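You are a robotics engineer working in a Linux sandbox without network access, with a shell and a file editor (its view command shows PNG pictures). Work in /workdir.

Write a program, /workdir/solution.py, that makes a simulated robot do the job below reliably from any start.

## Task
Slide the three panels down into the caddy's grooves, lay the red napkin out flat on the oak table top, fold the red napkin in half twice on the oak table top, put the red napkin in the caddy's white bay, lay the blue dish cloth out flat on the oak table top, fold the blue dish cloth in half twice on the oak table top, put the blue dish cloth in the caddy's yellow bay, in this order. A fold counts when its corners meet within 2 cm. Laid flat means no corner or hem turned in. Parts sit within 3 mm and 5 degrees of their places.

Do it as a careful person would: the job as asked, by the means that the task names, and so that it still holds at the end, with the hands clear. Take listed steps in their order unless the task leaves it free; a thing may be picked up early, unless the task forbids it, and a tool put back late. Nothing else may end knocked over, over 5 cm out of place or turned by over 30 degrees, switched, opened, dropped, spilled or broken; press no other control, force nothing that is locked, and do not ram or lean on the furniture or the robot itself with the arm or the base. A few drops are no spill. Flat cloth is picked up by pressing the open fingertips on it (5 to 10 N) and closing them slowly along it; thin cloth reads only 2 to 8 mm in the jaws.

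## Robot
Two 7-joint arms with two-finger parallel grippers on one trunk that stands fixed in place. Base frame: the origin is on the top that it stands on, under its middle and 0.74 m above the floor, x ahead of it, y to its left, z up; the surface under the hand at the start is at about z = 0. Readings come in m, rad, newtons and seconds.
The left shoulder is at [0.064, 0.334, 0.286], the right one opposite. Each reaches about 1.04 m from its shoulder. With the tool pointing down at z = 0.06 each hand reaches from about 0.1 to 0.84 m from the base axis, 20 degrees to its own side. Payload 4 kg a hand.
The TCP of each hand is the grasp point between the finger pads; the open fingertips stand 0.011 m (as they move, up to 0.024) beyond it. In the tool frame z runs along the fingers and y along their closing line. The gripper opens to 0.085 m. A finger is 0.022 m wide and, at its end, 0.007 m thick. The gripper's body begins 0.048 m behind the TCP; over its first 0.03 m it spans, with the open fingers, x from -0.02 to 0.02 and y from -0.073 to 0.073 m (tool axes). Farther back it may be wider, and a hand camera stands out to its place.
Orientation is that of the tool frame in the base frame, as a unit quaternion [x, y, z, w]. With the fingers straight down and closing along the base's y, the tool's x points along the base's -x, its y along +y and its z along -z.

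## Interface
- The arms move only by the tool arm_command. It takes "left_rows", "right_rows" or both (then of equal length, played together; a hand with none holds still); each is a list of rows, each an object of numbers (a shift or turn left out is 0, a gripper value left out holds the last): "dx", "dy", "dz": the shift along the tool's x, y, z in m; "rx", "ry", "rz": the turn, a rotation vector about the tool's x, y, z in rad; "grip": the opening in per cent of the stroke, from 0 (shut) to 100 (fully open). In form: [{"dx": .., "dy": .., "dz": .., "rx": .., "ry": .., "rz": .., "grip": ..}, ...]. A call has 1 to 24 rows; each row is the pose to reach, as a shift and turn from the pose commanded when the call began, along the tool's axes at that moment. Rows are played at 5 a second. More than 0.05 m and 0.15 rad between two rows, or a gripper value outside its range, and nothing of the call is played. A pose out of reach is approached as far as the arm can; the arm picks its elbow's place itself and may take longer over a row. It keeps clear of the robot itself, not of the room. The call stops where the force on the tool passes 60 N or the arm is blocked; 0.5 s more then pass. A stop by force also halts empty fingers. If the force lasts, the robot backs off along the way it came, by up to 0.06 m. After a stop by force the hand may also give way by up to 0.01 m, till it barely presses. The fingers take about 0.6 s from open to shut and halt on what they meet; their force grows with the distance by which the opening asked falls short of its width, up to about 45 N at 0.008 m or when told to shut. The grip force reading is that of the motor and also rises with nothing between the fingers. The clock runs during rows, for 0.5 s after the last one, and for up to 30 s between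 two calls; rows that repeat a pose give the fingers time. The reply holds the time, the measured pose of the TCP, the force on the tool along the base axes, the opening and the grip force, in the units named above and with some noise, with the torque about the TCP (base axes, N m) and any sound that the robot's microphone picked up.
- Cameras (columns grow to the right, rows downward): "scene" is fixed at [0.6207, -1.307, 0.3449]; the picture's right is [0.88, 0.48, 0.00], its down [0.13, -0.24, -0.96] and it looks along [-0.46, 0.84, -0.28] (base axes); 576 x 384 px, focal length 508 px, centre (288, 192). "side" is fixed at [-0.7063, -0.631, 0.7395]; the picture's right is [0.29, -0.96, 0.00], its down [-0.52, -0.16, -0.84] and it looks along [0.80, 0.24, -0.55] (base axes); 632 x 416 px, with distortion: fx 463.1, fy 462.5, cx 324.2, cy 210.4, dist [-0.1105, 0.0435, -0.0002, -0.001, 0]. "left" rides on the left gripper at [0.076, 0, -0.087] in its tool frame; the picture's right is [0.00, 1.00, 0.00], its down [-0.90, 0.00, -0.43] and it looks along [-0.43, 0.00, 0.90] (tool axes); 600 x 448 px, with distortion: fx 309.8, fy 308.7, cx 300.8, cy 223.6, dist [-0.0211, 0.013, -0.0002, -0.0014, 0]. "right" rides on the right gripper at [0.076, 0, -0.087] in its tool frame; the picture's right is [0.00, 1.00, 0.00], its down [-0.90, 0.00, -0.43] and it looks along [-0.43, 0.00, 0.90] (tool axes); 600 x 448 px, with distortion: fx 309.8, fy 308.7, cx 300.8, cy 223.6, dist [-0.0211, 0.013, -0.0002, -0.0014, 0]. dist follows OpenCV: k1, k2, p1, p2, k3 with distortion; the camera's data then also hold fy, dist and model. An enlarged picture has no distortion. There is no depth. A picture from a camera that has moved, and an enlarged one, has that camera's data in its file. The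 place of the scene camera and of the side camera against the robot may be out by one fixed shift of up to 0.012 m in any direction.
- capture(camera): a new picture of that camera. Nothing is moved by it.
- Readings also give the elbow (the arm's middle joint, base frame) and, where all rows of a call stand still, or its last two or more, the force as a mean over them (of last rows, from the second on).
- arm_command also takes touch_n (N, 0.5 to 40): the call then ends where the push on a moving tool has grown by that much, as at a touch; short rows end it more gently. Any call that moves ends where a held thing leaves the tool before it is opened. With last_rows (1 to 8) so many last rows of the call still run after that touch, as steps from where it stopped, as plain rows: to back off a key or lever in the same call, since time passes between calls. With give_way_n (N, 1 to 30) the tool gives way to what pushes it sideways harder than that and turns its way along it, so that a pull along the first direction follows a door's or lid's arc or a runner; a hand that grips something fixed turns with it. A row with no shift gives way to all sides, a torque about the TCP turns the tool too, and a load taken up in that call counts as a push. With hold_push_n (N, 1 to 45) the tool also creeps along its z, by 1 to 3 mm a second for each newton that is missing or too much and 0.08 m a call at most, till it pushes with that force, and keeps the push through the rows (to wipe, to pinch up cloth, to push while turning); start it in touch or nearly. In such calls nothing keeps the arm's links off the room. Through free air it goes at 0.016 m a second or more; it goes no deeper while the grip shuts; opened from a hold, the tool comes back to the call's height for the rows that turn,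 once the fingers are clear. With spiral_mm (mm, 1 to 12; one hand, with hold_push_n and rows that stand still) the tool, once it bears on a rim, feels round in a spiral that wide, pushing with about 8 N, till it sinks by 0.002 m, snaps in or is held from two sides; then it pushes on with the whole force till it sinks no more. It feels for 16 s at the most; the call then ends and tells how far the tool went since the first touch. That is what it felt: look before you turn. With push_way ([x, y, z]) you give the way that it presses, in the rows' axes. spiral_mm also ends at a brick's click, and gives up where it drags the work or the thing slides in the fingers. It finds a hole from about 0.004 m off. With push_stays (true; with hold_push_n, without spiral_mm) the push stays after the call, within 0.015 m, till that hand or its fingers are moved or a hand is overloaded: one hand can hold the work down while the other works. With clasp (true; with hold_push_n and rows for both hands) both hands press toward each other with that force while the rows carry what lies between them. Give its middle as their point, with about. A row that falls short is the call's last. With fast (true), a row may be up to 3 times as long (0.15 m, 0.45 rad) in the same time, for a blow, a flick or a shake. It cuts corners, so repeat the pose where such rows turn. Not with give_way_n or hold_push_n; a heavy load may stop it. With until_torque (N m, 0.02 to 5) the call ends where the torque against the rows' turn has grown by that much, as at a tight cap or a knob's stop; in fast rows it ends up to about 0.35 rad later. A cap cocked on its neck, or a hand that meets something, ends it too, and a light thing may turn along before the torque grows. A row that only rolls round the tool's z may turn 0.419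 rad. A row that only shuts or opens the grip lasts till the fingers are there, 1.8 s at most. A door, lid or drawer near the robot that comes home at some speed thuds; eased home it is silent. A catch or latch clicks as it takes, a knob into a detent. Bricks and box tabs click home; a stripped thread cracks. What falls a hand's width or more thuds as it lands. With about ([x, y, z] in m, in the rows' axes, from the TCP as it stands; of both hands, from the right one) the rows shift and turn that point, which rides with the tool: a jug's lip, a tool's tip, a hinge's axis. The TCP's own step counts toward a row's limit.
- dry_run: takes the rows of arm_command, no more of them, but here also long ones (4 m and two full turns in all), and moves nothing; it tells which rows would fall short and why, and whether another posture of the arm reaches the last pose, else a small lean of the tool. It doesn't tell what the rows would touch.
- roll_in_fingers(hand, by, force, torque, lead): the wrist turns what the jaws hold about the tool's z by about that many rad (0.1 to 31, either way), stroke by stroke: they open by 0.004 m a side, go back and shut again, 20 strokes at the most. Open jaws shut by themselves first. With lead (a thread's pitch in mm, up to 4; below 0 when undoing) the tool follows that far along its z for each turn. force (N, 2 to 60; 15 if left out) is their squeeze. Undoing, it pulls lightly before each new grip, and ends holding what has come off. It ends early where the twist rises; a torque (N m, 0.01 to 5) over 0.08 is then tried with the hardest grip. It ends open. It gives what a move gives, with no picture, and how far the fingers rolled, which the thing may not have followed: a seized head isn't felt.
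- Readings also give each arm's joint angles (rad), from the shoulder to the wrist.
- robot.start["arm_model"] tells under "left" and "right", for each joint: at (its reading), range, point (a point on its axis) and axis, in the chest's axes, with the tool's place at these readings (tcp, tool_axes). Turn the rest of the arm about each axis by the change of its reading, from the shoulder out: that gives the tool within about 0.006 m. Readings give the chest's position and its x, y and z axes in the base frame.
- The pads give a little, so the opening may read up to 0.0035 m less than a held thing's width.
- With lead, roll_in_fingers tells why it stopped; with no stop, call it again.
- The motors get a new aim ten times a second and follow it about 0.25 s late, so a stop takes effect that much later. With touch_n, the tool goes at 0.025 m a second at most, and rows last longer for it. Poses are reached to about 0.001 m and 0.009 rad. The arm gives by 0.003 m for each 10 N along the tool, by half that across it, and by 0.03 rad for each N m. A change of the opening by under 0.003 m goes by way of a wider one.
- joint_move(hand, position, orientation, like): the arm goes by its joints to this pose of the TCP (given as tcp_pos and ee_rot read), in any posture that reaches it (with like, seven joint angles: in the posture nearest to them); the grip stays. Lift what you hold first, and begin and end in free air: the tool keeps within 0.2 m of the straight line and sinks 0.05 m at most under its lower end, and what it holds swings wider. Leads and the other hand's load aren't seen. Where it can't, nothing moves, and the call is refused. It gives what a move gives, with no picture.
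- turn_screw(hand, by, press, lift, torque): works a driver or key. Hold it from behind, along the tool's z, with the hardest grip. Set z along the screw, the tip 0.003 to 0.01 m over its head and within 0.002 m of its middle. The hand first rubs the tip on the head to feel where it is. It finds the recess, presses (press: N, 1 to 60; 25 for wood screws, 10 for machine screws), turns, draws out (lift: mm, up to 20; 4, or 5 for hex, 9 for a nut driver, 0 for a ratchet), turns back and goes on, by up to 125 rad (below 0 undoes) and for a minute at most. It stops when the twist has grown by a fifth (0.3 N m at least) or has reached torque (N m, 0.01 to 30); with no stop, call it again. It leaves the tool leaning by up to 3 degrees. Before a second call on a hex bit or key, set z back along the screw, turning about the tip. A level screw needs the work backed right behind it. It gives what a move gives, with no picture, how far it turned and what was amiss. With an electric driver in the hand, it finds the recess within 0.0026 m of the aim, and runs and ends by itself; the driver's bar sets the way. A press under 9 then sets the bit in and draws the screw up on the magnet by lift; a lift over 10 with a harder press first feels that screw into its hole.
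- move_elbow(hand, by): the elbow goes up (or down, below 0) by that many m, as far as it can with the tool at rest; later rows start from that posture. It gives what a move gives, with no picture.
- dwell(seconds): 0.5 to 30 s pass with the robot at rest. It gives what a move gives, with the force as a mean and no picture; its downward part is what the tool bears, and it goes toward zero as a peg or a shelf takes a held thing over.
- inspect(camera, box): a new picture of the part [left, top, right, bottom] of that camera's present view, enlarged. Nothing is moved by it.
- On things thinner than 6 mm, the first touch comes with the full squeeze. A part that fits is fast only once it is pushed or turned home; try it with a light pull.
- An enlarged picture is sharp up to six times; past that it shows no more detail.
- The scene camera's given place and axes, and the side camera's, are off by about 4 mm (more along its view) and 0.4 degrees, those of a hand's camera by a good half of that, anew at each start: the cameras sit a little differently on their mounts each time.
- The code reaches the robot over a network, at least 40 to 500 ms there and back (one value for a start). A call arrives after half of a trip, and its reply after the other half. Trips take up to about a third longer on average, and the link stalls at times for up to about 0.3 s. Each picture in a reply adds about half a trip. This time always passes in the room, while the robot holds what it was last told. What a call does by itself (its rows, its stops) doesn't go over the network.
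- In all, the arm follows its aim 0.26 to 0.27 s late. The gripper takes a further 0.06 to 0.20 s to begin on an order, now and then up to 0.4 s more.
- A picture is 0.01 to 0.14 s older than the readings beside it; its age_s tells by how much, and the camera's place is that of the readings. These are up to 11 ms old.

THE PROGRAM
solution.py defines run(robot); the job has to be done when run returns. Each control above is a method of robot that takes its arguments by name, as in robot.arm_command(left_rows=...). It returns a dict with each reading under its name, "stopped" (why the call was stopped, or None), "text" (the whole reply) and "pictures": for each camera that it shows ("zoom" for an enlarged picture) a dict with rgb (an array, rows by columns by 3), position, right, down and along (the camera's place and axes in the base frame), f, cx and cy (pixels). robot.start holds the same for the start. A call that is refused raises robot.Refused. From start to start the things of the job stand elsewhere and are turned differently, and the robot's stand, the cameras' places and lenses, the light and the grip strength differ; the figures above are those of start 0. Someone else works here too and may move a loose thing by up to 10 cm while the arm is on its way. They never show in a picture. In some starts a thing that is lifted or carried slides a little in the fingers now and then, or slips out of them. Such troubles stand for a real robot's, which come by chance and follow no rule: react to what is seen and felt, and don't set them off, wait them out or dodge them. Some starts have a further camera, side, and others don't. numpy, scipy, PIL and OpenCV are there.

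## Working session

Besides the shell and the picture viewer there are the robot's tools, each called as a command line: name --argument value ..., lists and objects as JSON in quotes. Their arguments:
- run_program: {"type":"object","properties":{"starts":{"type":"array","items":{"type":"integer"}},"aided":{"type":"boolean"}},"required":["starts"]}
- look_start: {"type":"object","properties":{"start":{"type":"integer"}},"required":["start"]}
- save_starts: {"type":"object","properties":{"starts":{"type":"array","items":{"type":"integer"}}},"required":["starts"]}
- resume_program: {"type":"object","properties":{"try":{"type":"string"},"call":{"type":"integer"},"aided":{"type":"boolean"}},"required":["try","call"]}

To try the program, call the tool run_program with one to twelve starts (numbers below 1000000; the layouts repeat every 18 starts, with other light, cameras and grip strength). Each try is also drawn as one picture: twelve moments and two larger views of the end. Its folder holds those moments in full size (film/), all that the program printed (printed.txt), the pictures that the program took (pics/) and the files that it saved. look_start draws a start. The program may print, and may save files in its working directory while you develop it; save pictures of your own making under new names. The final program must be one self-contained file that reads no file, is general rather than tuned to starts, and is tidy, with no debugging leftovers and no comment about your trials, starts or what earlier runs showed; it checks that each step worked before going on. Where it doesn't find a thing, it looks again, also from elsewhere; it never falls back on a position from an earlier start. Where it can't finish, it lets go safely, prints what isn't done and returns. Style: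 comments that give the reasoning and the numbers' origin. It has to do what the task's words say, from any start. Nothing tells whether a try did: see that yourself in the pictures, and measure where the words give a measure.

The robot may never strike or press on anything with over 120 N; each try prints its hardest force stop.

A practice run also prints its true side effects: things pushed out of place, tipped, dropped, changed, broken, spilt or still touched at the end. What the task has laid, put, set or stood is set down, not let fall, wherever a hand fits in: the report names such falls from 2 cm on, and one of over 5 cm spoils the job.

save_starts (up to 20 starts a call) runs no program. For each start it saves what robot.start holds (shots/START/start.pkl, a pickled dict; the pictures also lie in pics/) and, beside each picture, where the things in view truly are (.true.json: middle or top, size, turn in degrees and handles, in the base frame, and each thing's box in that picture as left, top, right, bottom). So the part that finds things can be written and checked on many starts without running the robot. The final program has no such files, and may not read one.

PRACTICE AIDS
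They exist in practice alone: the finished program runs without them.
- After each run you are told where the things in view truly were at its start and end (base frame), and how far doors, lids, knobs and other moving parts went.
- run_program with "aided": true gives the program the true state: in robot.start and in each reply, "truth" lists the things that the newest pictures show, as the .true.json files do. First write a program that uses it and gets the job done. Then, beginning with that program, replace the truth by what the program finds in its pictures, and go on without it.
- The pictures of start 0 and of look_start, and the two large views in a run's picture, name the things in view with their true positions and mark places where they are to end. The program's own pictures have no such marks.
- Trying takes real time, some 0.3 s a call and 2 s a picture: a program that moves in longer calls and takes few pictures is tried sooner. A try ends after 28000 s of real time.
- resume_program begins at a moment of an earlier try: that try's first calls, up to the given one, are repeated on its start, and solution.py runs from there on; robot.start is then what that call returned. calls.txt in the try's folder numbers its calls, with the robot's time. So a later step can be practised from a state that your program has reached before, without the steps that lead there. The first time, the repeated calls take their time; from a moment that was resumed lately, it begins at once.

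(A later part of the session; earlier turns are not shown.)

```bash
cd /workdir && wc -l src/*.py
```

```text
  383 src/a_core.py
  195 src/b_see.py
  224 src/c_caddy.py
  359 src/d_panels.py
  564 src/e_cloth.py
   26 src/f_main.py
 1751 total
```

```bash
cd /workdir && cat src/e_cloth.py
```

```text
# ---------------------------------------------------------------------------------------------
# Cloth
# ---------------------------------------------------------------------------------------------

CLOTH = 0.275                    # a cloth's side, measured in pictures
PINCH = 0.05                     # the opening from which a pinch starts
CORNER_PINCH, INSET = 0.04, 0.017      # that at a corner, and how far in from the tip; a wider one jams on the bunch it gathers
TABLE = ((0.41, 0.0), (0.37, 0.25), (0.35, -0.8), (0.45, -0.42), (0.15, -0.6), (0.15, 0.0), (0.1, -0.85))      # views of all of it


def turned_in(quad):
    """The corners that do not lie out. Bowed hems leave true corners up to 9 mm short of the fitted ones."""
    return np.flatnonzero((quad.missing > 0.011) | (quad.missing > 0.006) & (quad.blunt > 0.014))


def rumpled(view, dye, outward):
    """Whether a twice folded cloth is in disorder at its open corner, which points `outward`.

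    The outline shows only the layer that reaches farthest. One that stops short, curls up or is tucked
    in casts a shadow inside it: there the light changes by over 3 % a millimetre, on smooth cloth by 1 to 2 %."""
    pixels = np.argwhere(dye)[:, ::-1].astype(np.int32)
    corner = max(view.place(cv2.boxPoints(cv2.minAreaRect(pixels))), key=lambda p: p @ outward)
    hull = cv2.fillConvexPoly(np.zeros_like(dye), cv2.convexHull(pixels), 1)
    inside = (cv2.distanceTransform(hull, cv2.DIST_L2, 5) > 9) & (cv2.distanceTransform(dye, cv2.DIST_L2, 5) > 4)
    shaded = view.place(np.argwhere(inside & (view.shading(1.0) > 0.03))[:, ::-1])
    return (np.linalg.norm(shaded - corner, axis=1) < 0.055).sum() > 25


def neat_folds(cloth):
    """0 for a cloth that lies flat, 1 or 2 if it is neatly halved that often, else None."""
    quad = cloth.quad()
    if quad is None:
        return None
    short, long = np.sort(quad.sides).reshape(2, 2)
    if short.min() > CLOTH - 0.01 and quad.bulge < 0.005 and not len(turned_in(quad)):
        return 0
    # Corners 20 mm apart would make the folded cloth 10 mm wider.
    if short.max() < CLOTH / 2 + 0.01 and short.min() > CLOTH / 2 - 0.015 and quad.bulge < 0.008 and np.abs(quad.missing).max() < 0.012:
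        if long.min() > CLOTH - 0.012:
            return 1
        if long.max() < CLOTH / 2 + 0.01 and not rumpled(cloth.view, cloth.dye, -X - Y):
            return 2
    return None


class ClothJob:
    """Lays one cloth flat, folds it twice and puts it away."""

    def __init__(self, arms, panels, colour):
        self.arms, self.panels, self.colour = arms, panels, colour
        self.place = WORK            # where the cloth should be
        self.folds = -1              # the folds seen since it last lay flat; -1 till then
        self.accepted = False        # whether it was seen to lie neatly in its bay
        self.let_go_at, self.strokes = [], []
        self.widest, self.was_wide = 0.0, False
        self.stalls, self.lifts, self.hooks = 0, 0, 0
        self.dice = np.random.default_rng(0)

    # Looking

    def view(self, xy):
        far = abs(xy[1]) > 0.5
        picture = self.arms.look_down('left' if xy[1] > 0.15 else 'right', xy, 0.5 if far else 0.6, np.pi / 2 if far else np.pi)
        cloth = Cloth(TopView(picture, xy, 0.27), self.colour)
        cloth.name = keep(picture, self.colour + DEV.pop('tag', '')); draw(cloth)  #DEV
        return cloth

    def look(self):
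        """The cloth from above: where it should be, else anywhere on the table."""
        for xy in (self.place, *TABLE):
            cloth = self.view(np.array(xy))
            if xy is self.place and self.let_go_at and (not cloth.area or cloth.cut_off):
                for hand in filter(self.hooked, HANDS):
                    if self.hooks == 6:
                        raise GiveUp('it stays caught on a finger')
                    self.unhook(hand)
                    raise Trouble('the cloth hung on a finger')
                cloth = self.view(xy)
            for _ in range(2):
                if cloth.area and cloth.cut_off:
                    cloth = self.view(cloth.centre)
            if cloth.area:
                return cloth
        raise GiveUp('it is not to be seen')

    def hooked(self, hand):
        """Whether the dye shows just beyond the fingers, against two parts of the table 0.45 m apart."""
        for yaw in (0.6 * np.pi, 1.4 * np.pi):
            self.arms.travel({**PARKED, hand: PARKED[hand].but(z=0.36, yaw=yaw, gap=0.025)})
            picture = self.arms.picture(hand, [200, 170, 400, 320])
            show(picture, 'hook'); say('hook share', hand, dye_mask(picture['rgb'], picture['oak'], self.colour).mean())  #DEV
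            if dye_mask(picture['rgb'], picture['oak'], self.colour).mean() < 0.02:
                return False
        return True

    def unhook(self, hand):
        """Now and then the cloth stays caught on a fingertip. The other hand holds it down, and the finger backs out of it."""
        arms, other, side = self.arms, OTHER[hand], SIDE[hand] * Y
        self.hooks += 1
        caught = fingertips(WORK + 0.07 * side, 0.04, np.pi + SIDE[hand] * np.pi / 2, 0.7 * side, 0.025)
        pin = fingertips(WORK, 0, np.pi - SIDE[hand] * np.pi / 2, gap=0.01)
        arms.travel({hand: caught.but(shift=-0.2 * side, rise=0.2), other: ASIDE[other]})
        arms.move({hand: caught}, step=0.03)
        arms.move({other: [pin.but(shift=-0.1 * side, z=CRUISE), pin.but(rise=0.04)]})
        self.touch_down({other: pin})
        arms.move({other: [arms.pose(other)] * 5}, hold_push_n=30, push_stays=True)
        peek(arms, at(WORK + 0.03 * side, 0.03), 0.12, 'zpin')  #DEV
        for pull in (12, 20, 28, 36):
            stuck = arms.move({hand: arms.pose(hand).but(p=caught.p - 0.09 * caught.R[:, 2])}, step=0.004, touch_n=pull)
            state(arms, 'pulled %s' % stuck); show(arms.picture(hand, [200, 170, 400, 320]), 'zpull')  #DEV
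            if not stuck:
                break
            now = arms.pose(hand)
            arms.move({hand: [now.but(yaw=now.yaw + turn) for turn in (0.7, -0.7, 0)]})
            state(arms, 'rolled')  #DEV
        else:
            arms.move({hand: caught})      # slack, so that nothing snaps back
        arms.move({other: [arms.pose(other)] * 8}, hold_push_n=1)
        self.let_go(HANDS)

    # Taking hold and letting go

    def touch_down(self, poses):
        """From free air down to the table, gently for the last centimetre."""
        self.arms.move({h: p.but(rise=0.011) for h, p in poses.items()}, step=0.02)
        self.arms.move({h: p.but(rise=-0.012) for h, p in poses.items()}, step=0.004, touch_n=3)

    def shut(self, poses, rise=0.0, **options):
        """Shuts the jaws slowly from the poses' openings, with the fingertips kept at their height."""
        now = self.arms.poses()
        self.arms.move({h: [fingertips(self.arms.tips(h), self.arms.tips(h)[2] + rise, now[h].yaw, now[h].lean, p.gap * f)
                            for f in (1, 1, 0.86, 0.72, 0.58, 0.44, 0.3, 0, 0)] for h, p in poses.items()}, **options)
        state(self.arms, 'pinched')  #DEV
        if any(self.arms.width(hand) < EMPTY for hand in poses):
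            raise Trouble('a pinch missed')

    def pinch(self, poses):
        """Presses the open fingertips on the cloth and shuts them along it."""
        self.touch_down(poses)
        self.shut(poses, hold_push_n=7)

    def pinch_corners(self, poses):
        """Jaws that stay over 4 mm apart have jammed on a bunch, which would slip or lie down crumpled. They take it anew, higher up."""
        arms = self.arms
        self.pinch(poses)
        thick = {hand: arms.pose(hand) for hand in poses if arms.width(hand) > 0.004}
        if thick:
            arms.move({h: [fingertips(arms.tips(h), arms.tips(h)[2] + rise, now.yaw, gap=gap)
                           for gap, rise in ((0.014, 0.001), (0.014, 0.003), (0.014, 0.005), (0.0, 0.005), (0.0, 0.005))] for h, now in thick.items()})
            state(arms, 'pinched')  #DEV
            if any(arms.width(hand) < EMPTY for hand in poses):
                raise Trouble('a pinch missed')

    def hover(self, poses, height=0.04):
        """Takes the hands over their poses; a hand without one goes no farther aside than it must."""
        poses = {hand: pose.but(rise=height) for hand, pose in poses.items()}
        aside = {hand: stand_aside(hand, self.arms.pose(hand).yaw) for hand in HANDS}
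        near = {hand: pose.but(xy=PARKED[hand].p) for hand, pose in aside.items()}
        self.arms.travel({**(near if clearance({**near, **poses}) > 0.06 else aside), **poses})

    def let_go(self, hands, gap=0.03):
        now = self.arms.poses()
        self.let_go_at = [now[hand].p[:2] for hand in hands]
        self.arms.move({h: [now[h].but(gap=gap * f, rise=0.002 * k) for k, f in enumerate((0.4, 0.7, 1, 1))]
                        + [now[h].but(z=max(now[h].p[2], CRUISE), gap=gap)] for h in hands})

    def free_hands(self):
        """After trouble: a cloth that still hangs from a hand is laid on the work place."""
        keeps = [hand for hand in self.arms.holding() if self.arms.pose(hand).p[2] > 0.07][:1]
        opens = [hand for hand in HANDS if hand not in keeps and self.arms.width(hand) < 0.02]
        if opens:
            self.let_go(opens)
        for hand in keeps:
            self.trail(hand)
        self.arms.park()

    # Laying flat

    def trail(self, hand):
        """Draws the cloth that hangs from one hand across the work place, which shakes out the heap."""
        yaw, side = np.clip(self.arms.pose(hand).yaw, 0.4 * np.pi, 1.55 * np.pi), SIDE[hand] * Y
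        self.arms.travel({hand: Pose(at(WORK + 0.2 * side, 0.4), yaw), OTHER[hand]: stand_aside(OTHER[hand], self.arms.pose(OTHER[hand]).yaw)})
        self.arms.move({hand: Pose(at(WORK - 0.18 * side, 0.032), yaw)}, step=0.035)
        self.let_go([hand], PINCH)

    def pinch_at(self, hand, xy, closing):
        """The pinch at xy, on the table or a bay's floor, if the hand reaches it clear of caddy, panels and stand."""
        around = [self.panels.caddy, self.panels.stand] + self.panels.known()
        ground = min(self.panels.caddy.height(xy), FLOOR)
        for lean in np.outer((0, 0.25, 0.45), unit(xy - BASE[hand])):
            for yaw in sorted(yaws_for(hand, xy, closing, lean), key=lambda yaw: abs(yaw - np.pi)):
                pose = fingertips(xy, ground, yaw, lean, PINCH)
                body = pose.p + gripper_points(PINCH + 0.01) @ pose.R.T
                heights = np.max([thing.height(body[:, :2]) for thing in around if thing], 0)
                if abs(unit(lean) @ closing) < 0.3 and not (heights > np.maximum(body[:, 2], ground)).any():
                    return pose
        return None

    def drag_out(self, cloth):
        """Takes the cloth by a corner, or else anywhere, and trails it over the work place.

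        The tip that hung lowest, and so lies farthest from where the cloth was let go, is a true corner."""
        # With both fingers on the cloth, a pinch takes the top layer alone; that undoes a fold.
        inset = 0.021 + 0.013 * (bool(self.let_go_at) and self.dice.random() < 0.5)
        spots = [(tip.quality + (12 * min(norm(tip.p - p) for p in self.let_go_at) + 0.3 * self.dice.random() if self.let_go_at else
                                 8 * cloth.view.sample(cloth.depth, tip.p + 0.06 * tip.inward) + 0.1 * self.dice.random()),
                  tip.p + inset * tip.inward, tip.inward) for tip in cloth.tips()]
        spots += [(cloth.view.sample(cloth.depth, xy) - 1, xy, direction(self.dice.uniform(0, np.pi)))
                  for xy in self.dice.choice(cloth.points, 200)]
        hands = sorted(HANDS, key=lambda hand: norm(cloth.centre - BASE[hand]))
        grips = ((hand, self.pinch_at(hand, xy, closing)) for _, xy, closing in sorted(spots, key=lambda spot: -spot[0]) for hand in hands)
        hand, grip = next((pair for pair in grips if pair[1]), (None, None))
        if grip is None:
            raise GiveUp('it lies out of reach')
        draw(cloth, [(grip.p[:2], perp(direction(grip.yaw)), PINCH)], 'drag')  #DEV
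        self.hover({hand: grip})
        self.pinch({hand: grip})
        self.place = WORK
        if self.panels.caddy.height(grip.p[:2]) and self.arms.move({hand: grip.but(z=0.12, gap=None)}, touch_n=6):
            self.let_go([hand])
            raise Trouble('the cloth is caught in the caddy')
        way = [grip.but(z=0.13, gap=None)]
        if grip.p[1] < self.panels.caddy.xy[1] - BEAM:      # round the caddy's far end, so that it neither snags nor can fall in
            lane = max(0.52, self.panels.caddy.xy[0] + 0.34)
            yaw = np.clip(grip.yaw, 0.4 * np.pi, 1.55 * np.pi)
            way += [Pose([lane - 0.09, -0.76, 0.28], yaw), Pose([lane, -0.6, 0.33], yaw), Pose([lane, -0.35, 0.38], yaw)]
        self.arms.move({hand: way})
        self.trail(hand)

    def corner_pairs(self, cloth):
        """Pairs of tips, best first: a hem's length apart, with all the cloth to one side of them."""
        tips, pairs = cloth.tips(), []
        # What the fingers just held is often still bunched; what hung free has opened. Chance gets out of ruts.
        scores = [0.5 * tip.quality - 0.15 * any(norm(tip.p - p) < 0.06 for p in self.let_go_at)
                  + min(0.03 * self.lifts, 0.2) * self.dice.random() for tip in tips]
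        for (a, first), (b, second) in combinations(zip(tips, scores), 2):
            length = norm(a.p - b.p) / CLOTH
            aside = (cloth.points - a.p) @ perp(unit(a.p - b.p))
            astride = min((aside > 0.01).mean(), (aside < -0.01).mean())
            if 0.5 < length < 1.3:
                pairs.append((min(length, 0.95) - 4 * max(0, length - 1.04) - 2.5 * astride + first + second, a, b))
        return [pair[1:] for pair in sorted(pairs, key=lambda pair: -pair[0])]

    @staticmethod
    def lifting_rows(grips, body, flip):
        """Up from two pinches to where the cloth hangs free, turning the line between the hands to y.

        `body` is the side, +x or -x, to which the cloth would then lie from the hands."""
        middle, half = (grips['left'].p + grips['right'].p)[:2] / 2, (grips['left'].p - grips['right'].p)[:2] / 2
        turn = wrap(np.pi / 2 - heading(half))
        start, count = WORK + (-body if flip else body) * 0.18 * X, int(max(9 + 4 * flip, abs(turn) / 0.1 + 4))
        ways, twist = {}, 0.0
        for hand, grip in grips.items():
            ranges = np.array([yaw_range(hand, Pose(at(WORK + (x, 0.12 * SIDE[hand]), 0), 0)) for x in (-0.18, 0.18)])
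            wanted = grip.yaw + turn + flip * body * SIDE[hand] * np.pi / 2      # the corners must point to the new side
            yaw = np.clip(wanted, ranges[:, 0].max(), ranges[:, 1].min())
            ways[hand], twist = [], twist + abs(yaw - wanted)
            for i in range(1, count + 1):
                done = max(0, (i - 3) / (count - 3))
                xy = middle + (start - middle) * i / count + SIDE[hand] * 0.96 * turned(half, turn * done)
< truncated lines 261-320 >
...e(hand, pose) for pose in way):
                    plans.append((abs(yaw - now.yaw) + 10 * norm(now.p[:2] - pin) - 10 * SIDE[hand] * (pin - WORK)[1], hand, way))
        if not plans:
            raise Trouble('the corner is out of reach')
        _, hand, way = min(plans, key=lambda plan: plan[0])
        self.hover({hand: way[0]})
        self.touch_down({hand: way[0]})
        rise = self.arms.pose(hand).p[2] - way[0].p[2]
        self.arms.move({hand: [pose.but(rise=rise) for pose in way[:1] + way + way[-1:] * 2]}, hold_push_n=5)
        self.arms.move({hand: [self.arms.pose(hand).but(rise=rise) for rise in (0.01, 0.055)]}, step=0.03)

    @staticmethod
    def faults(quad, stroke):
        """Where that stroke is due: for each place the hem's true position, the way in, and how much is missing."""
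        if stroke != 'hems':
            return [(quad.corners[i], quad.inward[i], quad.missing[i]) for i in turned_in(quad)]
        # The outline doesn't tell which of two opposite hems is turned in, and a stroke at the wrong one does no harm.
        faults = []
        for i, share in product(range(4), (0.5, 0.07, 0.93)):
            short = CLOTH - (1 - share) * quad.sides[i - 1] - share * quad.sides[(i + 1) % 4]
            inward = perp(unit(quad.edges[i]))
            faults += [(quad.corners[i] + share * quad.edges[i] - short * inward, inward, short)] * int(short > 0.016)
        return faults

    def flatten(self, cloth):
        """One step toward flat. The corners that were held end tucked under; flipped, they curl up and can be ironed out."""
        quad, strokes, self.strokes = cloth.quad(), self.strokes, []
        wide = quad is not None and cloth.area > 0.8 * CLOTH ** 2 and quad.sides.min() > 0.225 and quad.missing.max() < 0.05
        for k, stroke in enumerate(strokes if wide else []):
            if self.faults(quad, stroke):
                DEV['tag'] = stroke  #DEV
                for fault in self.faults(quad, stroke):
                    self.iron(*fault, stroke)
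                self.strokes = strokes[k + 1:]
                return
        self.stalls = 0 if wide or cloth.area > self.widest + 0.004 else self.stalls + 1
        self.widest = cloth.area if wide or self.stalls == 2 else max(self.widest, cloth.area)
        if norm(cloth.centre - WORK) > 0.2 or self.stalls == 2:
            DEV['tag'] = 'drag'  #DEV
            self.drag_out(cloth)
            self.widest = 0.0
        else:
            flip = bool(wide and (cloth.area > 0.88 * CLOTH ** 2 or self.was_wide))
            DEV['tag'] = 'flip' if flip else 'spread'  #DEV
            self.spread(cloth, flip)
            self.strokes = ['hems', 'plough', 'draw', 'plough', 'draw'] * flip
        self.was_wide = wide

    # Folding

    @staticmethod
    def plan_fold(quad, line, insets, splay, way):
        """Both hands on the fold line, that far in from its two ends, and their path: (merit, grips, lifts, lays) or None.

        Close together, the hands must splay, that is lean apart."""
        line, breadth, length = quad.axis(line)
        top, offsets = length / 2 + 0.025, {1: breadth / 2 - insets[0], -1: breadth / 2 - insets[1]}
        plans = []
        for end in (1, -1):      # the end that the left hand takes
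            out = {h: end * SIDE[h] * line for h in HANDS}
            arm = {h: offsets[end * SIDE[h]] * out[h] for h in HANDS}
            for yaws in product(*(yaws_for(h, quad.centre + arm[h], perp(line), splay * out[h]) for h in HANDS)):
                yaw = dict(zip(HANDS, yaws))

                def hands(centre, z, turn=0.0, lean=UPRIGHT, gap=None):
                    slack = 0.001 * bool(splay and z)      # the tent has drawn the fold line tight
                    return {h: fingertips(centre + turned(arm[h] - slack * out[h], turn), z, yaw[h] + turn,
                                          splay * turned(out[h], turn) + lean, gap) for h in HANDS}
                grips, start = hands(quad.centre, 0, gap=PINCH), WORK - 0.13 * way
                turn = wrap(heading(way) - heading(perp(line)), np.pi)
                lifts = [hands(quad.centre + f * (start - quad.centre), top, f * turn) for f in np.linspace(0, 1, 7)]
                lays = [hands(start + x * way, z, turn, lean * way) for x, z, lean in ((0.01, top - 0.03, 0), (0.14, 0.019, 0.5), (0.17, 0.013, 0.5))]
                stages = [grips] + lifts[::3] + lays
                room = min(map(clearance, stages))
                if room > 0.012 and all(reachable(h, stage[h]) for stage in stages for h in HANDS):
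                    margin = min(ease(h, stage[h]) for stage in stages for h in HANDS)
                    plans.append((min(room, 0.04) + min(margin, 0.06) - 0.015 * abs(turn), grips, lifts, lays))
        return max(plans, key=lambda plan: plan[0], default=None)

    def pinch_both_layers(self, grips, first):
        """A pinch takes the top layer alone, except at the first fold, where the two are one.

        So the hand there goes first and raises a tent. The other shuts round the tent's ridge without pressing."""
        arms, second = self.arms, OTHER[first]
        out = unit((grips[first].p - grips[second].p)[:2])
        foot = grips[second].p + finger_length(PINCH) * grips[second].R[:, 2]
        around = fingertips(foot, 0, grips[second].yaw, grips[second].lean - 0.25 * out, 0.06)
        self.hover({first: grips[first], second: around})
        arms.move({first: grips[first].but(rise=0.011), second: around.but(rise=0.014)}, step=0.02)
        self.pinch({first: grips[first]})
        span = norm((arms.tips(first) - foot)[:2])
        arms.move({first: [fingertips(foot[:2] + np.sqrt(span ** 2 - z ** 2) * out, z, grips[first].yaw, grips[first].lean)
                           for z in (0.017, 0.034, 0.05)]}, step=0.01)
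        arms.move({second: around.but(rise=0.0022 + 0.011 * np.sin(norm(around.lean)))}, step=0.01)      # the fingers' low edges 2 mm up
        self.shut({second: around})

    def fold(self, cloth):
        """Lifts the cloth by its fold line, so that the halves hang even, and lays it down trailing.

        The first fold comes to lie on the left and the second on the far side, so the hands work side by side after it."""
        arms, quad, way = self.arms, cloth.quad(), X if self.folds else Y
        plans = [self.plan_fold(quad, Y, (0.015, 0.042), 0.26, way)] if self.folds else \
            [self.plan_fold(quad, line, (0.022, 0.022), 0.0, way) for line in (X, Y)]
        plan = max(filter(None, plans), key=lambda plan: plan[0], default=None)
        if plan is None:
            self.folds = -1
            return self.spread(cloth, False)
        _, grips, lifts, lays = plan
        draw(cloth, [(g.p[:2], perp(direction(g.yaw)), PINCH) for g in grips.values()])  #DEV
        if self.folds:
            self.pinch_both_layers(grips, 'left')
        else:
            self.hover(grips)
            self.pinch(grips)
        arms.move({h: [stage[h] for stage in lifts] for h in HANDS}, step=0.03)
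        state(arms, 'lifted'); peek(arms, (arms.tips('left') + arms.tips('right')) / 2 - [0, 0, 0.06], 0.17, 'zhang')  #DEV
        arms.move({h: [stage[h] for stage in lays] for h in HANDS}, step=0.02)
        # Opened a little, the rear finger tips the pinched ridge forward on its way out.
        arms.move({h: [pose.but(gap=0.013), pose.but(gap=0.021), pose.but(shift=0.035 * way, rise=0.03),
                       pose.but(shift=0.035 * way, z=CRUISE, lean=lifts[-1][h].lean)] for h, pose in lays[-1].items()}, step=0.02)
        self.let_go_at = [WORK + 0.07 * (Y + self.folds * X)]

    # Putting away

    def take_folded(self, cloth):
        """Leaves all four layers clamped in the right hand, at the middle of the second fold.

        No finger gets under cloth that lies flat, so the left hand first raises that fold by the end where all layers meet."""
        arms, quad = self.arms, cloth.quad()
        i = np.argmax(quad.edges @ Y)
        along, side = unit(quad.edges[i]), -perp(unit(quad.edges[i]))
        spots = {'left': quad.corners[i] + quad.edges[i] - 0.016 * along - 0.019 * side,
                 'right': quad.corners[i] + quad.edges[i] / 2 - 0.004 * along - 0.002 * side}
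        # The wrists lean apart, and the cameras face away from each other.
        grips = {h: fingertips(spots[h], 0, heading(along) + np.pi * (h == 'left'), 0.33 * SIDE[h] * along, gap) for h, gap in zip(HANDS, (PINCH, 0.06))}
        if not all(reachable(h, grips[h]) for h in HANDS) or clearance(grips) < 0.012:
            self.folds = -1
            raise Trouble('the folded cloth lies out of reach')
        draw(cloth, [(spots[h], side, grips[h].gap) for h in HANDS])  #DEV
        self.hover(grips, 0.05)
        self.pinch({'left': grips['left']})
        arms.move({'left': arms.pose('left').but(rise=0.04, shift=0.006 * side)}, step=0.01)
        arms.move({'right': grips['right'].but(rise=0.009)}, step=0.01)
        self.shut({'right': grips['right']})
        for _ in range(2):      # four layers read 2.7 to 8 mm; jaws that stay farther apart have jammed on a buckle, which a higher tent draws out
            if arms.width('right') > 0.0085:
                now = arms.poses()
                arms.move({'right': [fingertips(arms.tips('right'), arms.tips('right')[2], now['right'].yaw, now['right'].lean, gap)
                                     for gap in (0.018, 0.028, 0.028, 0.028)],
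                           'left': [now['left'].but(rise=rise) for rise in (0, 0, 0.004, 0.008)]})
                self.shut({'right': grips['right'].but(gap=0.028)})
        arms.move({'right': arms.pose('right').but(rise=0.025)}, step=0.01)
        left = arms.pose('left')
        arms.move({'left': [left.but(gap=0.015), left.but(gap=0.025), left.but(shift=0.05 * along, rise=0.03),
                            left.but(shift=0.16 * along, z=CRUISE)]}, step=0.02)
        arms.move({'right': arms.pose('right').but(z=0.22, lean=-0.15 * along)}, step=0.025)      # the lean at which the fold hangs level
        state(arms, 'taken')  #DEV
        if not 0.0022 < arms.width('right') < 0.0085:
            self.folds = -1
            raise Trouble('the inner layers are not held')

    def put_away(self, cloth):
        """Carries the folded cloth to its bay and lays it in, trailing."""
        arms = self.arms

        def bay_pose(x, z):
            """Across the caddy and away from the arm's base, with the wrist tipped that way.

            The grip is 15 mm off the fold's middle, toward the camera."""
            yaw = wrap(self.panels.caddy.yaw, np.pi)
            way, front = -perp(direction(yaw)), -direction(yaw)
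            return fingertips(self.panels.caddy.bay(self.colour) + x * way + 0.015 * front, FLOOR + z, yaw, 0.42 * way + 0.15 * front)

        self.take_folded(cloth)
        peek(arms, arms.pose('right').p - [0, 0, 0.07], 0.13, 'zcarry')  #DEV
        arms.travel({'right': bay_pose(-0.08, 0.2), 'left': PARKED['left']})
        arms.move({'right': [bay_pose(-0.08, 0.2)] * 2})
        picture = arms.picture('right')
        show(picture, 'zhover', True); say('hover', self.panels.caddy.edge_points(picture, 4)[3])  #DEV
        if self.panels.caddy.edge_points(picture, 4)[3] < 0.3:
            self.panels.look_at_caddy()
            arms.travel({'right': bay_pose(-0.08, 0.2)})
        self.place = self.panels.caddy.bay(self.colour)
        # The hem hangs 105 to 125 mm below the fingertips. It lands next to the wall with the hand
        # already under way, so that no corner is tucked; the hand then comes down at 45 degrees.
        path = ((-0.08, 0.14), (-0.07, 0.118), (0.026, 0.025), (0.04, 0.014))
        arms.move({'right': [bay_pose(x, z) for x, z in path]}, step=0.015)
        state(arms, 'in bay')  #DEV
        arms.move({'right': [bay_pose(*path[-1]).but(gap=gap) for gap in (0.015, 0.028, 0.028)] + [bay_pose(0.06, z) for z in (0.04, 0.15)]}, step=0.02)

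    def is_put_away(self):
        """True if all the dye lies inside the bay, in a patch of the folded cloth's size."""
        caddy, bay = self.panels.caddy, self.panels.caddy.bay(self.colour)
        picture = self.arms.look_down('right', bay, 0.5, np.pi / 2)
        view = TopView(picture, bay, 0.2, FLOOR + 0.005)
        dye = opened(view.redrawn(dye_mask(picture['rgb'], picture['oak'], self.colour)), 2)
        cv2.imwrite(keep(picture, self.colour + 'bay'), view.rgb[:, :, ::-1])  #DEV
        peek(self.arms, at(bay, FLOOR), 0.13, 'zbay', 'right')  #DEV
        if dye.sum() * view.scale ** 2 < 0.008:
            return False
        points = view.place(np.argwhere(dye)[:, ::-1]) - bay
        extent = max(np.abs(points @ caddy.along).max(), np.abs(points @ perp(caddy.along)).max())
        sides = cv2.minAreaRect(points.astype(np.float32))[1]
        say('BAY extent %.0f sides %.0f %.0f' % (1e3 * extent, 1e3 * sides[0], 1e3 * sides[1]), 'middle', f3(points.mean(0)))  #DEV
        stripes = 0.018 if self.colour == 'red' else 0.036      # white stripes may lie along one of its edges, or the dish cloth's along two
        return (extent < 0.103 and CLOTH / 2 - stripes < min(sides) and max(sides) < CLOTH / 2 + 0.018
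                and (self.accepted or not rumpled(view, dye, Y - X)))

    def advance(self):
        """Looks, and takes the step that is due. Each fold counts only if the one before was seen to be neat."""
        self.accepted = self.place is not WORK and self.is_put_away()
        if self.accepted:
            return True
        cloth = self.look()
        folds = neat_folds(cloth)
        self.folds, spoilt = (folds, False) if folds is not None and folds <= self.folds + 1 else (-1, self.folds >= 0)
        report(cloth, self); dev_guard()  #DEV
        if 'fold' in cloth.name: peek(self.arms, at(cloth.centre - 0.05 * Y, 0), 0.13 if cloth.area < 0.03 else 0.19, 'zlow')  #DEV
        if spoilt and cloth.area < 0.7 * CLOTH ** 2:      # lifted by two corners, it would stay folded
            DEV['tag'] = 'drag'  #DEV
            self.drag_out(cloth)
        elif self.folds < 0:
            self.flatten(cloth)
        elif self.folds < 2:
            DEV['tag'] = 'fold%d' % (self.folds + 1)  #DEV
            self.fold(cloth)
            if self.folds == 1:
                self.panels.look_at_caddy()      # it is loose, and may have shifted since it was last seen
        else:
            self.put_away(cloth)
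        return False

    def run(self):
        upset = False
        for _ in range(150):
            try:
                if upset:
                    self.free_hands()
                upset = False
                if self.advance():
                    return
            except Trouble as trouble:
                say('TROUBLE', trouble); state(self.arms); dev_guard(trouble)  #DEV
                upset = True
        raise GiveUp('it has not come to lie in its bay, neatly folded')
```

```bash
cd /workdir && sed -n 250,335p src/e_cloth.py; cat src/f_main.py; cat dev/exp21.py
```

```text
        turn = wrap(np.pi / 2 - heading(half))
        start, count = WORK + (-body if flip else body) * 0.18 * X, int(max(9 + 4 * flip, abs(turn) / 0.1 + 4))
        ways, twist = {}, 0.0
        for hand, grip in grips.items():
            ranges = np.array([yaw_range(hand, Pose(at(WORK + (x, 0.12 * SIDE[hand]), 0), 0)) for x in (-0.18, 0.18)])
            wanted = grip.yaw + turn + flip * body * SIDE[hand] * np.pi / 2      # the corners must point to the new side
            yaw = np.clip(wanted, ranges[:, 0].max(), ranges[:, 1].min())
            ways[hand], twist = [], twist + abs(yaw - wanted)
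            for i in range(1, count + 1):
                done = max(0, (i - 3) / (count - 3))
                xy = middle + (start - middle) * i / count + SIDE[hand] * 0.96 * turned(half, turn * done)
                ways[hand].append(Pose(at(xy, TIP + 0.32 * min(1, i / 8)), grip.yaw + (yaw - grip.yaw) * done))
        return ways, abs(turn), twist

    def plan_lift(self, cloth, a, b, flip):
        """The cheapest way to take two tips in two hands, as (grips, rows), or None."""
        plans = []
        for left, right in ((a, b), (b, a)):
            body = -np.sign((cloth.centre - left.p) @ perp(left.p - right.p))
            choices = [[fingertips(tip.p + INSET * tip.inward, 0, yaw, gap=CORNER_PINCH)
                        for yaw in yaws_for(hand, tip.p + INSET * tip.inward, tip.inward)] for hand, tip in zip(HANDS, (left, right))]
            for pair in product(*choices):
                grips = dict(zip(HANDS, pair))
                ways, turn, twist = self.lifting_rows(grips, body, flip)
                if turn < 2.1 and all(reachable(h, pose, 0.1) for h in HANDS for pose in ways[h][2::3]):
                    stages = [grips, {h: grips[h].but(z=CRUISE) for h in HANDS}] + [{h: ways[h][i] for h in HANDS} for i in (3, 6, -1)]
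                    room = min(map(clearance, stages))
                    plans += [(0.5 * turn + 2 * twist + 20 * max(0, 0.05 - room), grips, ways)] * int(room > 0.015)
        return min(plans, key=lambda plan: plan[0])[1:] if plans else None

    def spread(self, cloth, flip):
        """Lifts the cloth by two corners, draws the hem taut and lays it down trailing, with `flip` on its other face."""
        arms, self.lifts = self.arms, self.lifts + 1
        plan = next(filter(None, (self.plan_lift(cloth, a, b, flip) for a, b in self.corner_pairs(cloth)[:4])), None)
        if plan is None:
            return self.drag_out(cloth)
        grips, ways = plan
        draw(cloth, [(g.p[:2], perp(direction(g.yaw)), PINCH) for g in grips.values()], 'flip' * flip)  #DEV
        self.hover(grips)
        self.pinch_corners(grips)
        self.place, start = WORK, ways['left'][-1].p[0]
        arms.move(ways, step=0.048)
        if not arms.move({h: ways[h][-1].but(xy=(start, WORK[1] + SIDE[h] * 0.17)) for h in HANDS}, step=0.004, touch_n=2):
            raise Trouble('a corner has slipped')
        state(arms, 'taut')  #DEV
        now, way = arms.poses(), np.sign(WORK[0] - start)
        half = (now['left'].p[1] - now['right'].p[1]) / 2 - 0.003
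        path = ((-0.18, 0.285), (0.075, 0.025), (0.105, 0.02), (0.115, 0.007))      # 45 degrees down, so it rolls out without slack
        arms.move({h: [fingertips(WORK + (way * x, SIDE[h] * half), z, now[h].yaw) for x, z in path] for h in HANDS}, step=0.03)
        self.let_go(HANDS)

    def iron(self, corner, inward, missing, stroke):
        """One finger pins the cloth on its diagonal while the other opens toward the corner.

        To 'plough', it starts behind a flap that lies on top and skims 2 mm high, which turns the flap
        out. To 'draw', it starts on the cloth next to the tip and pulls the last bend straight."""
        if stroke != 'draw':
            reach = 2 * missing + 0.026
            last = min(reach - 0.006, 0.083)
            steps = [(gap, 0.002) for gap in np.linspace(0.012, last, int(last / 0.006) - 1)] + [(last, 0.0)]
        else:
            reach = min(missing + 0.052, 0.09)
            first = reach - missing - 0.012
            steps = [(gap, 0.0005) for gap in np.linspace(first, min(first + missing, 0.083), int(missing / 0.004) + 2)]
        pin, plans = corner + (reach + 0.0035) * inward, []      # a fingertip's middle is 3.5 mm from its pad
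        for hand in HANDS:
            for yaw in yaws_for(hand, pin, inward):
                way = [fingertips(pin - (gap / 2 + 0.0035) * inward, (gap / 2 + 0.007) * high / (gap + 0.007), yaw,
                                  high / (gap + 0.007) * inward, gap) for gap, high in steps]
                now = self.arms.pose(hand)
                if all(reachable(hand, pose) for pose in way):
                    plans.append((abs(yaw - now.yaw) + 10 * norm(now.p[:2] - pin) - 10 * SIDE[hand] * (pin - WORK)[1], hand, way))
        if not plans:
            raise Trouble('the corner is out of reach')
        _, hand, way = min(plans, key=lambda plan: plan[0])
        self.hover({hand: way[0]})
        self.touch_down({hand: way[0]})
        rise = self.arms.pose(hand).p[2] - way[0].p[2]
        self.arms.move({hand: [pose.but(rise=rise) for pose in way[:1] + way + way[-1:] * 2]}, hold_push_n=5)
        self.arms.move({hand: [self.arms.pose(hand).but(rise=rise) for rise in (0.01, 0.055)]}, step=0.03)

    @staticmethod
    def faults(quad, stroke):
        """Where that stroke is due: for each place the hem's true position, the way in, and how much is missing."""
        if stroke != 'hems':
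            return [(quad.corners[i], quad.inward[i], quad.missing[i]) for i in turned_in(quad)]
# ---------------------------------------------------------------------------------------------
# The job
# ---------------------------------------------------------------------------------------------

def run(robot):
    arms = Arms(robot)
    panels = PanelJob(arms)
    napkin, dish_cloth = ClothJob(arms, panels, 'red'), ClothJob(arms, panels, 'blue')
    steps = [('sliding the panels into the grooves', panels),
             ('laying out, folding and putting away the red napkin', napkin),
             ('laying out, folding and putting away the blue dish cloth', dish_cloth),
             ('making sure that the red napkin still lies folded in its bay', napkin)]
    try:
        while steps:
            steps[0][1].run()
            say('PANELS DONE' if len(steps) == 4 else 'STEP DONE')  #DEV
            steps.pop(0)
        print('The job is done.')
    except GiveUp as reason:
        print('Stopped, as %s. Not done: %s.' % (reason, '; '.join(name for name, _ in steps)))
    try:
        if steps:
            steps[0][1].free_hands()
        arms.park()
    except Trouble as trouble:
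        print('The hands are not parked: %s.' % trouble)
DEV['limit'] = 5000
```

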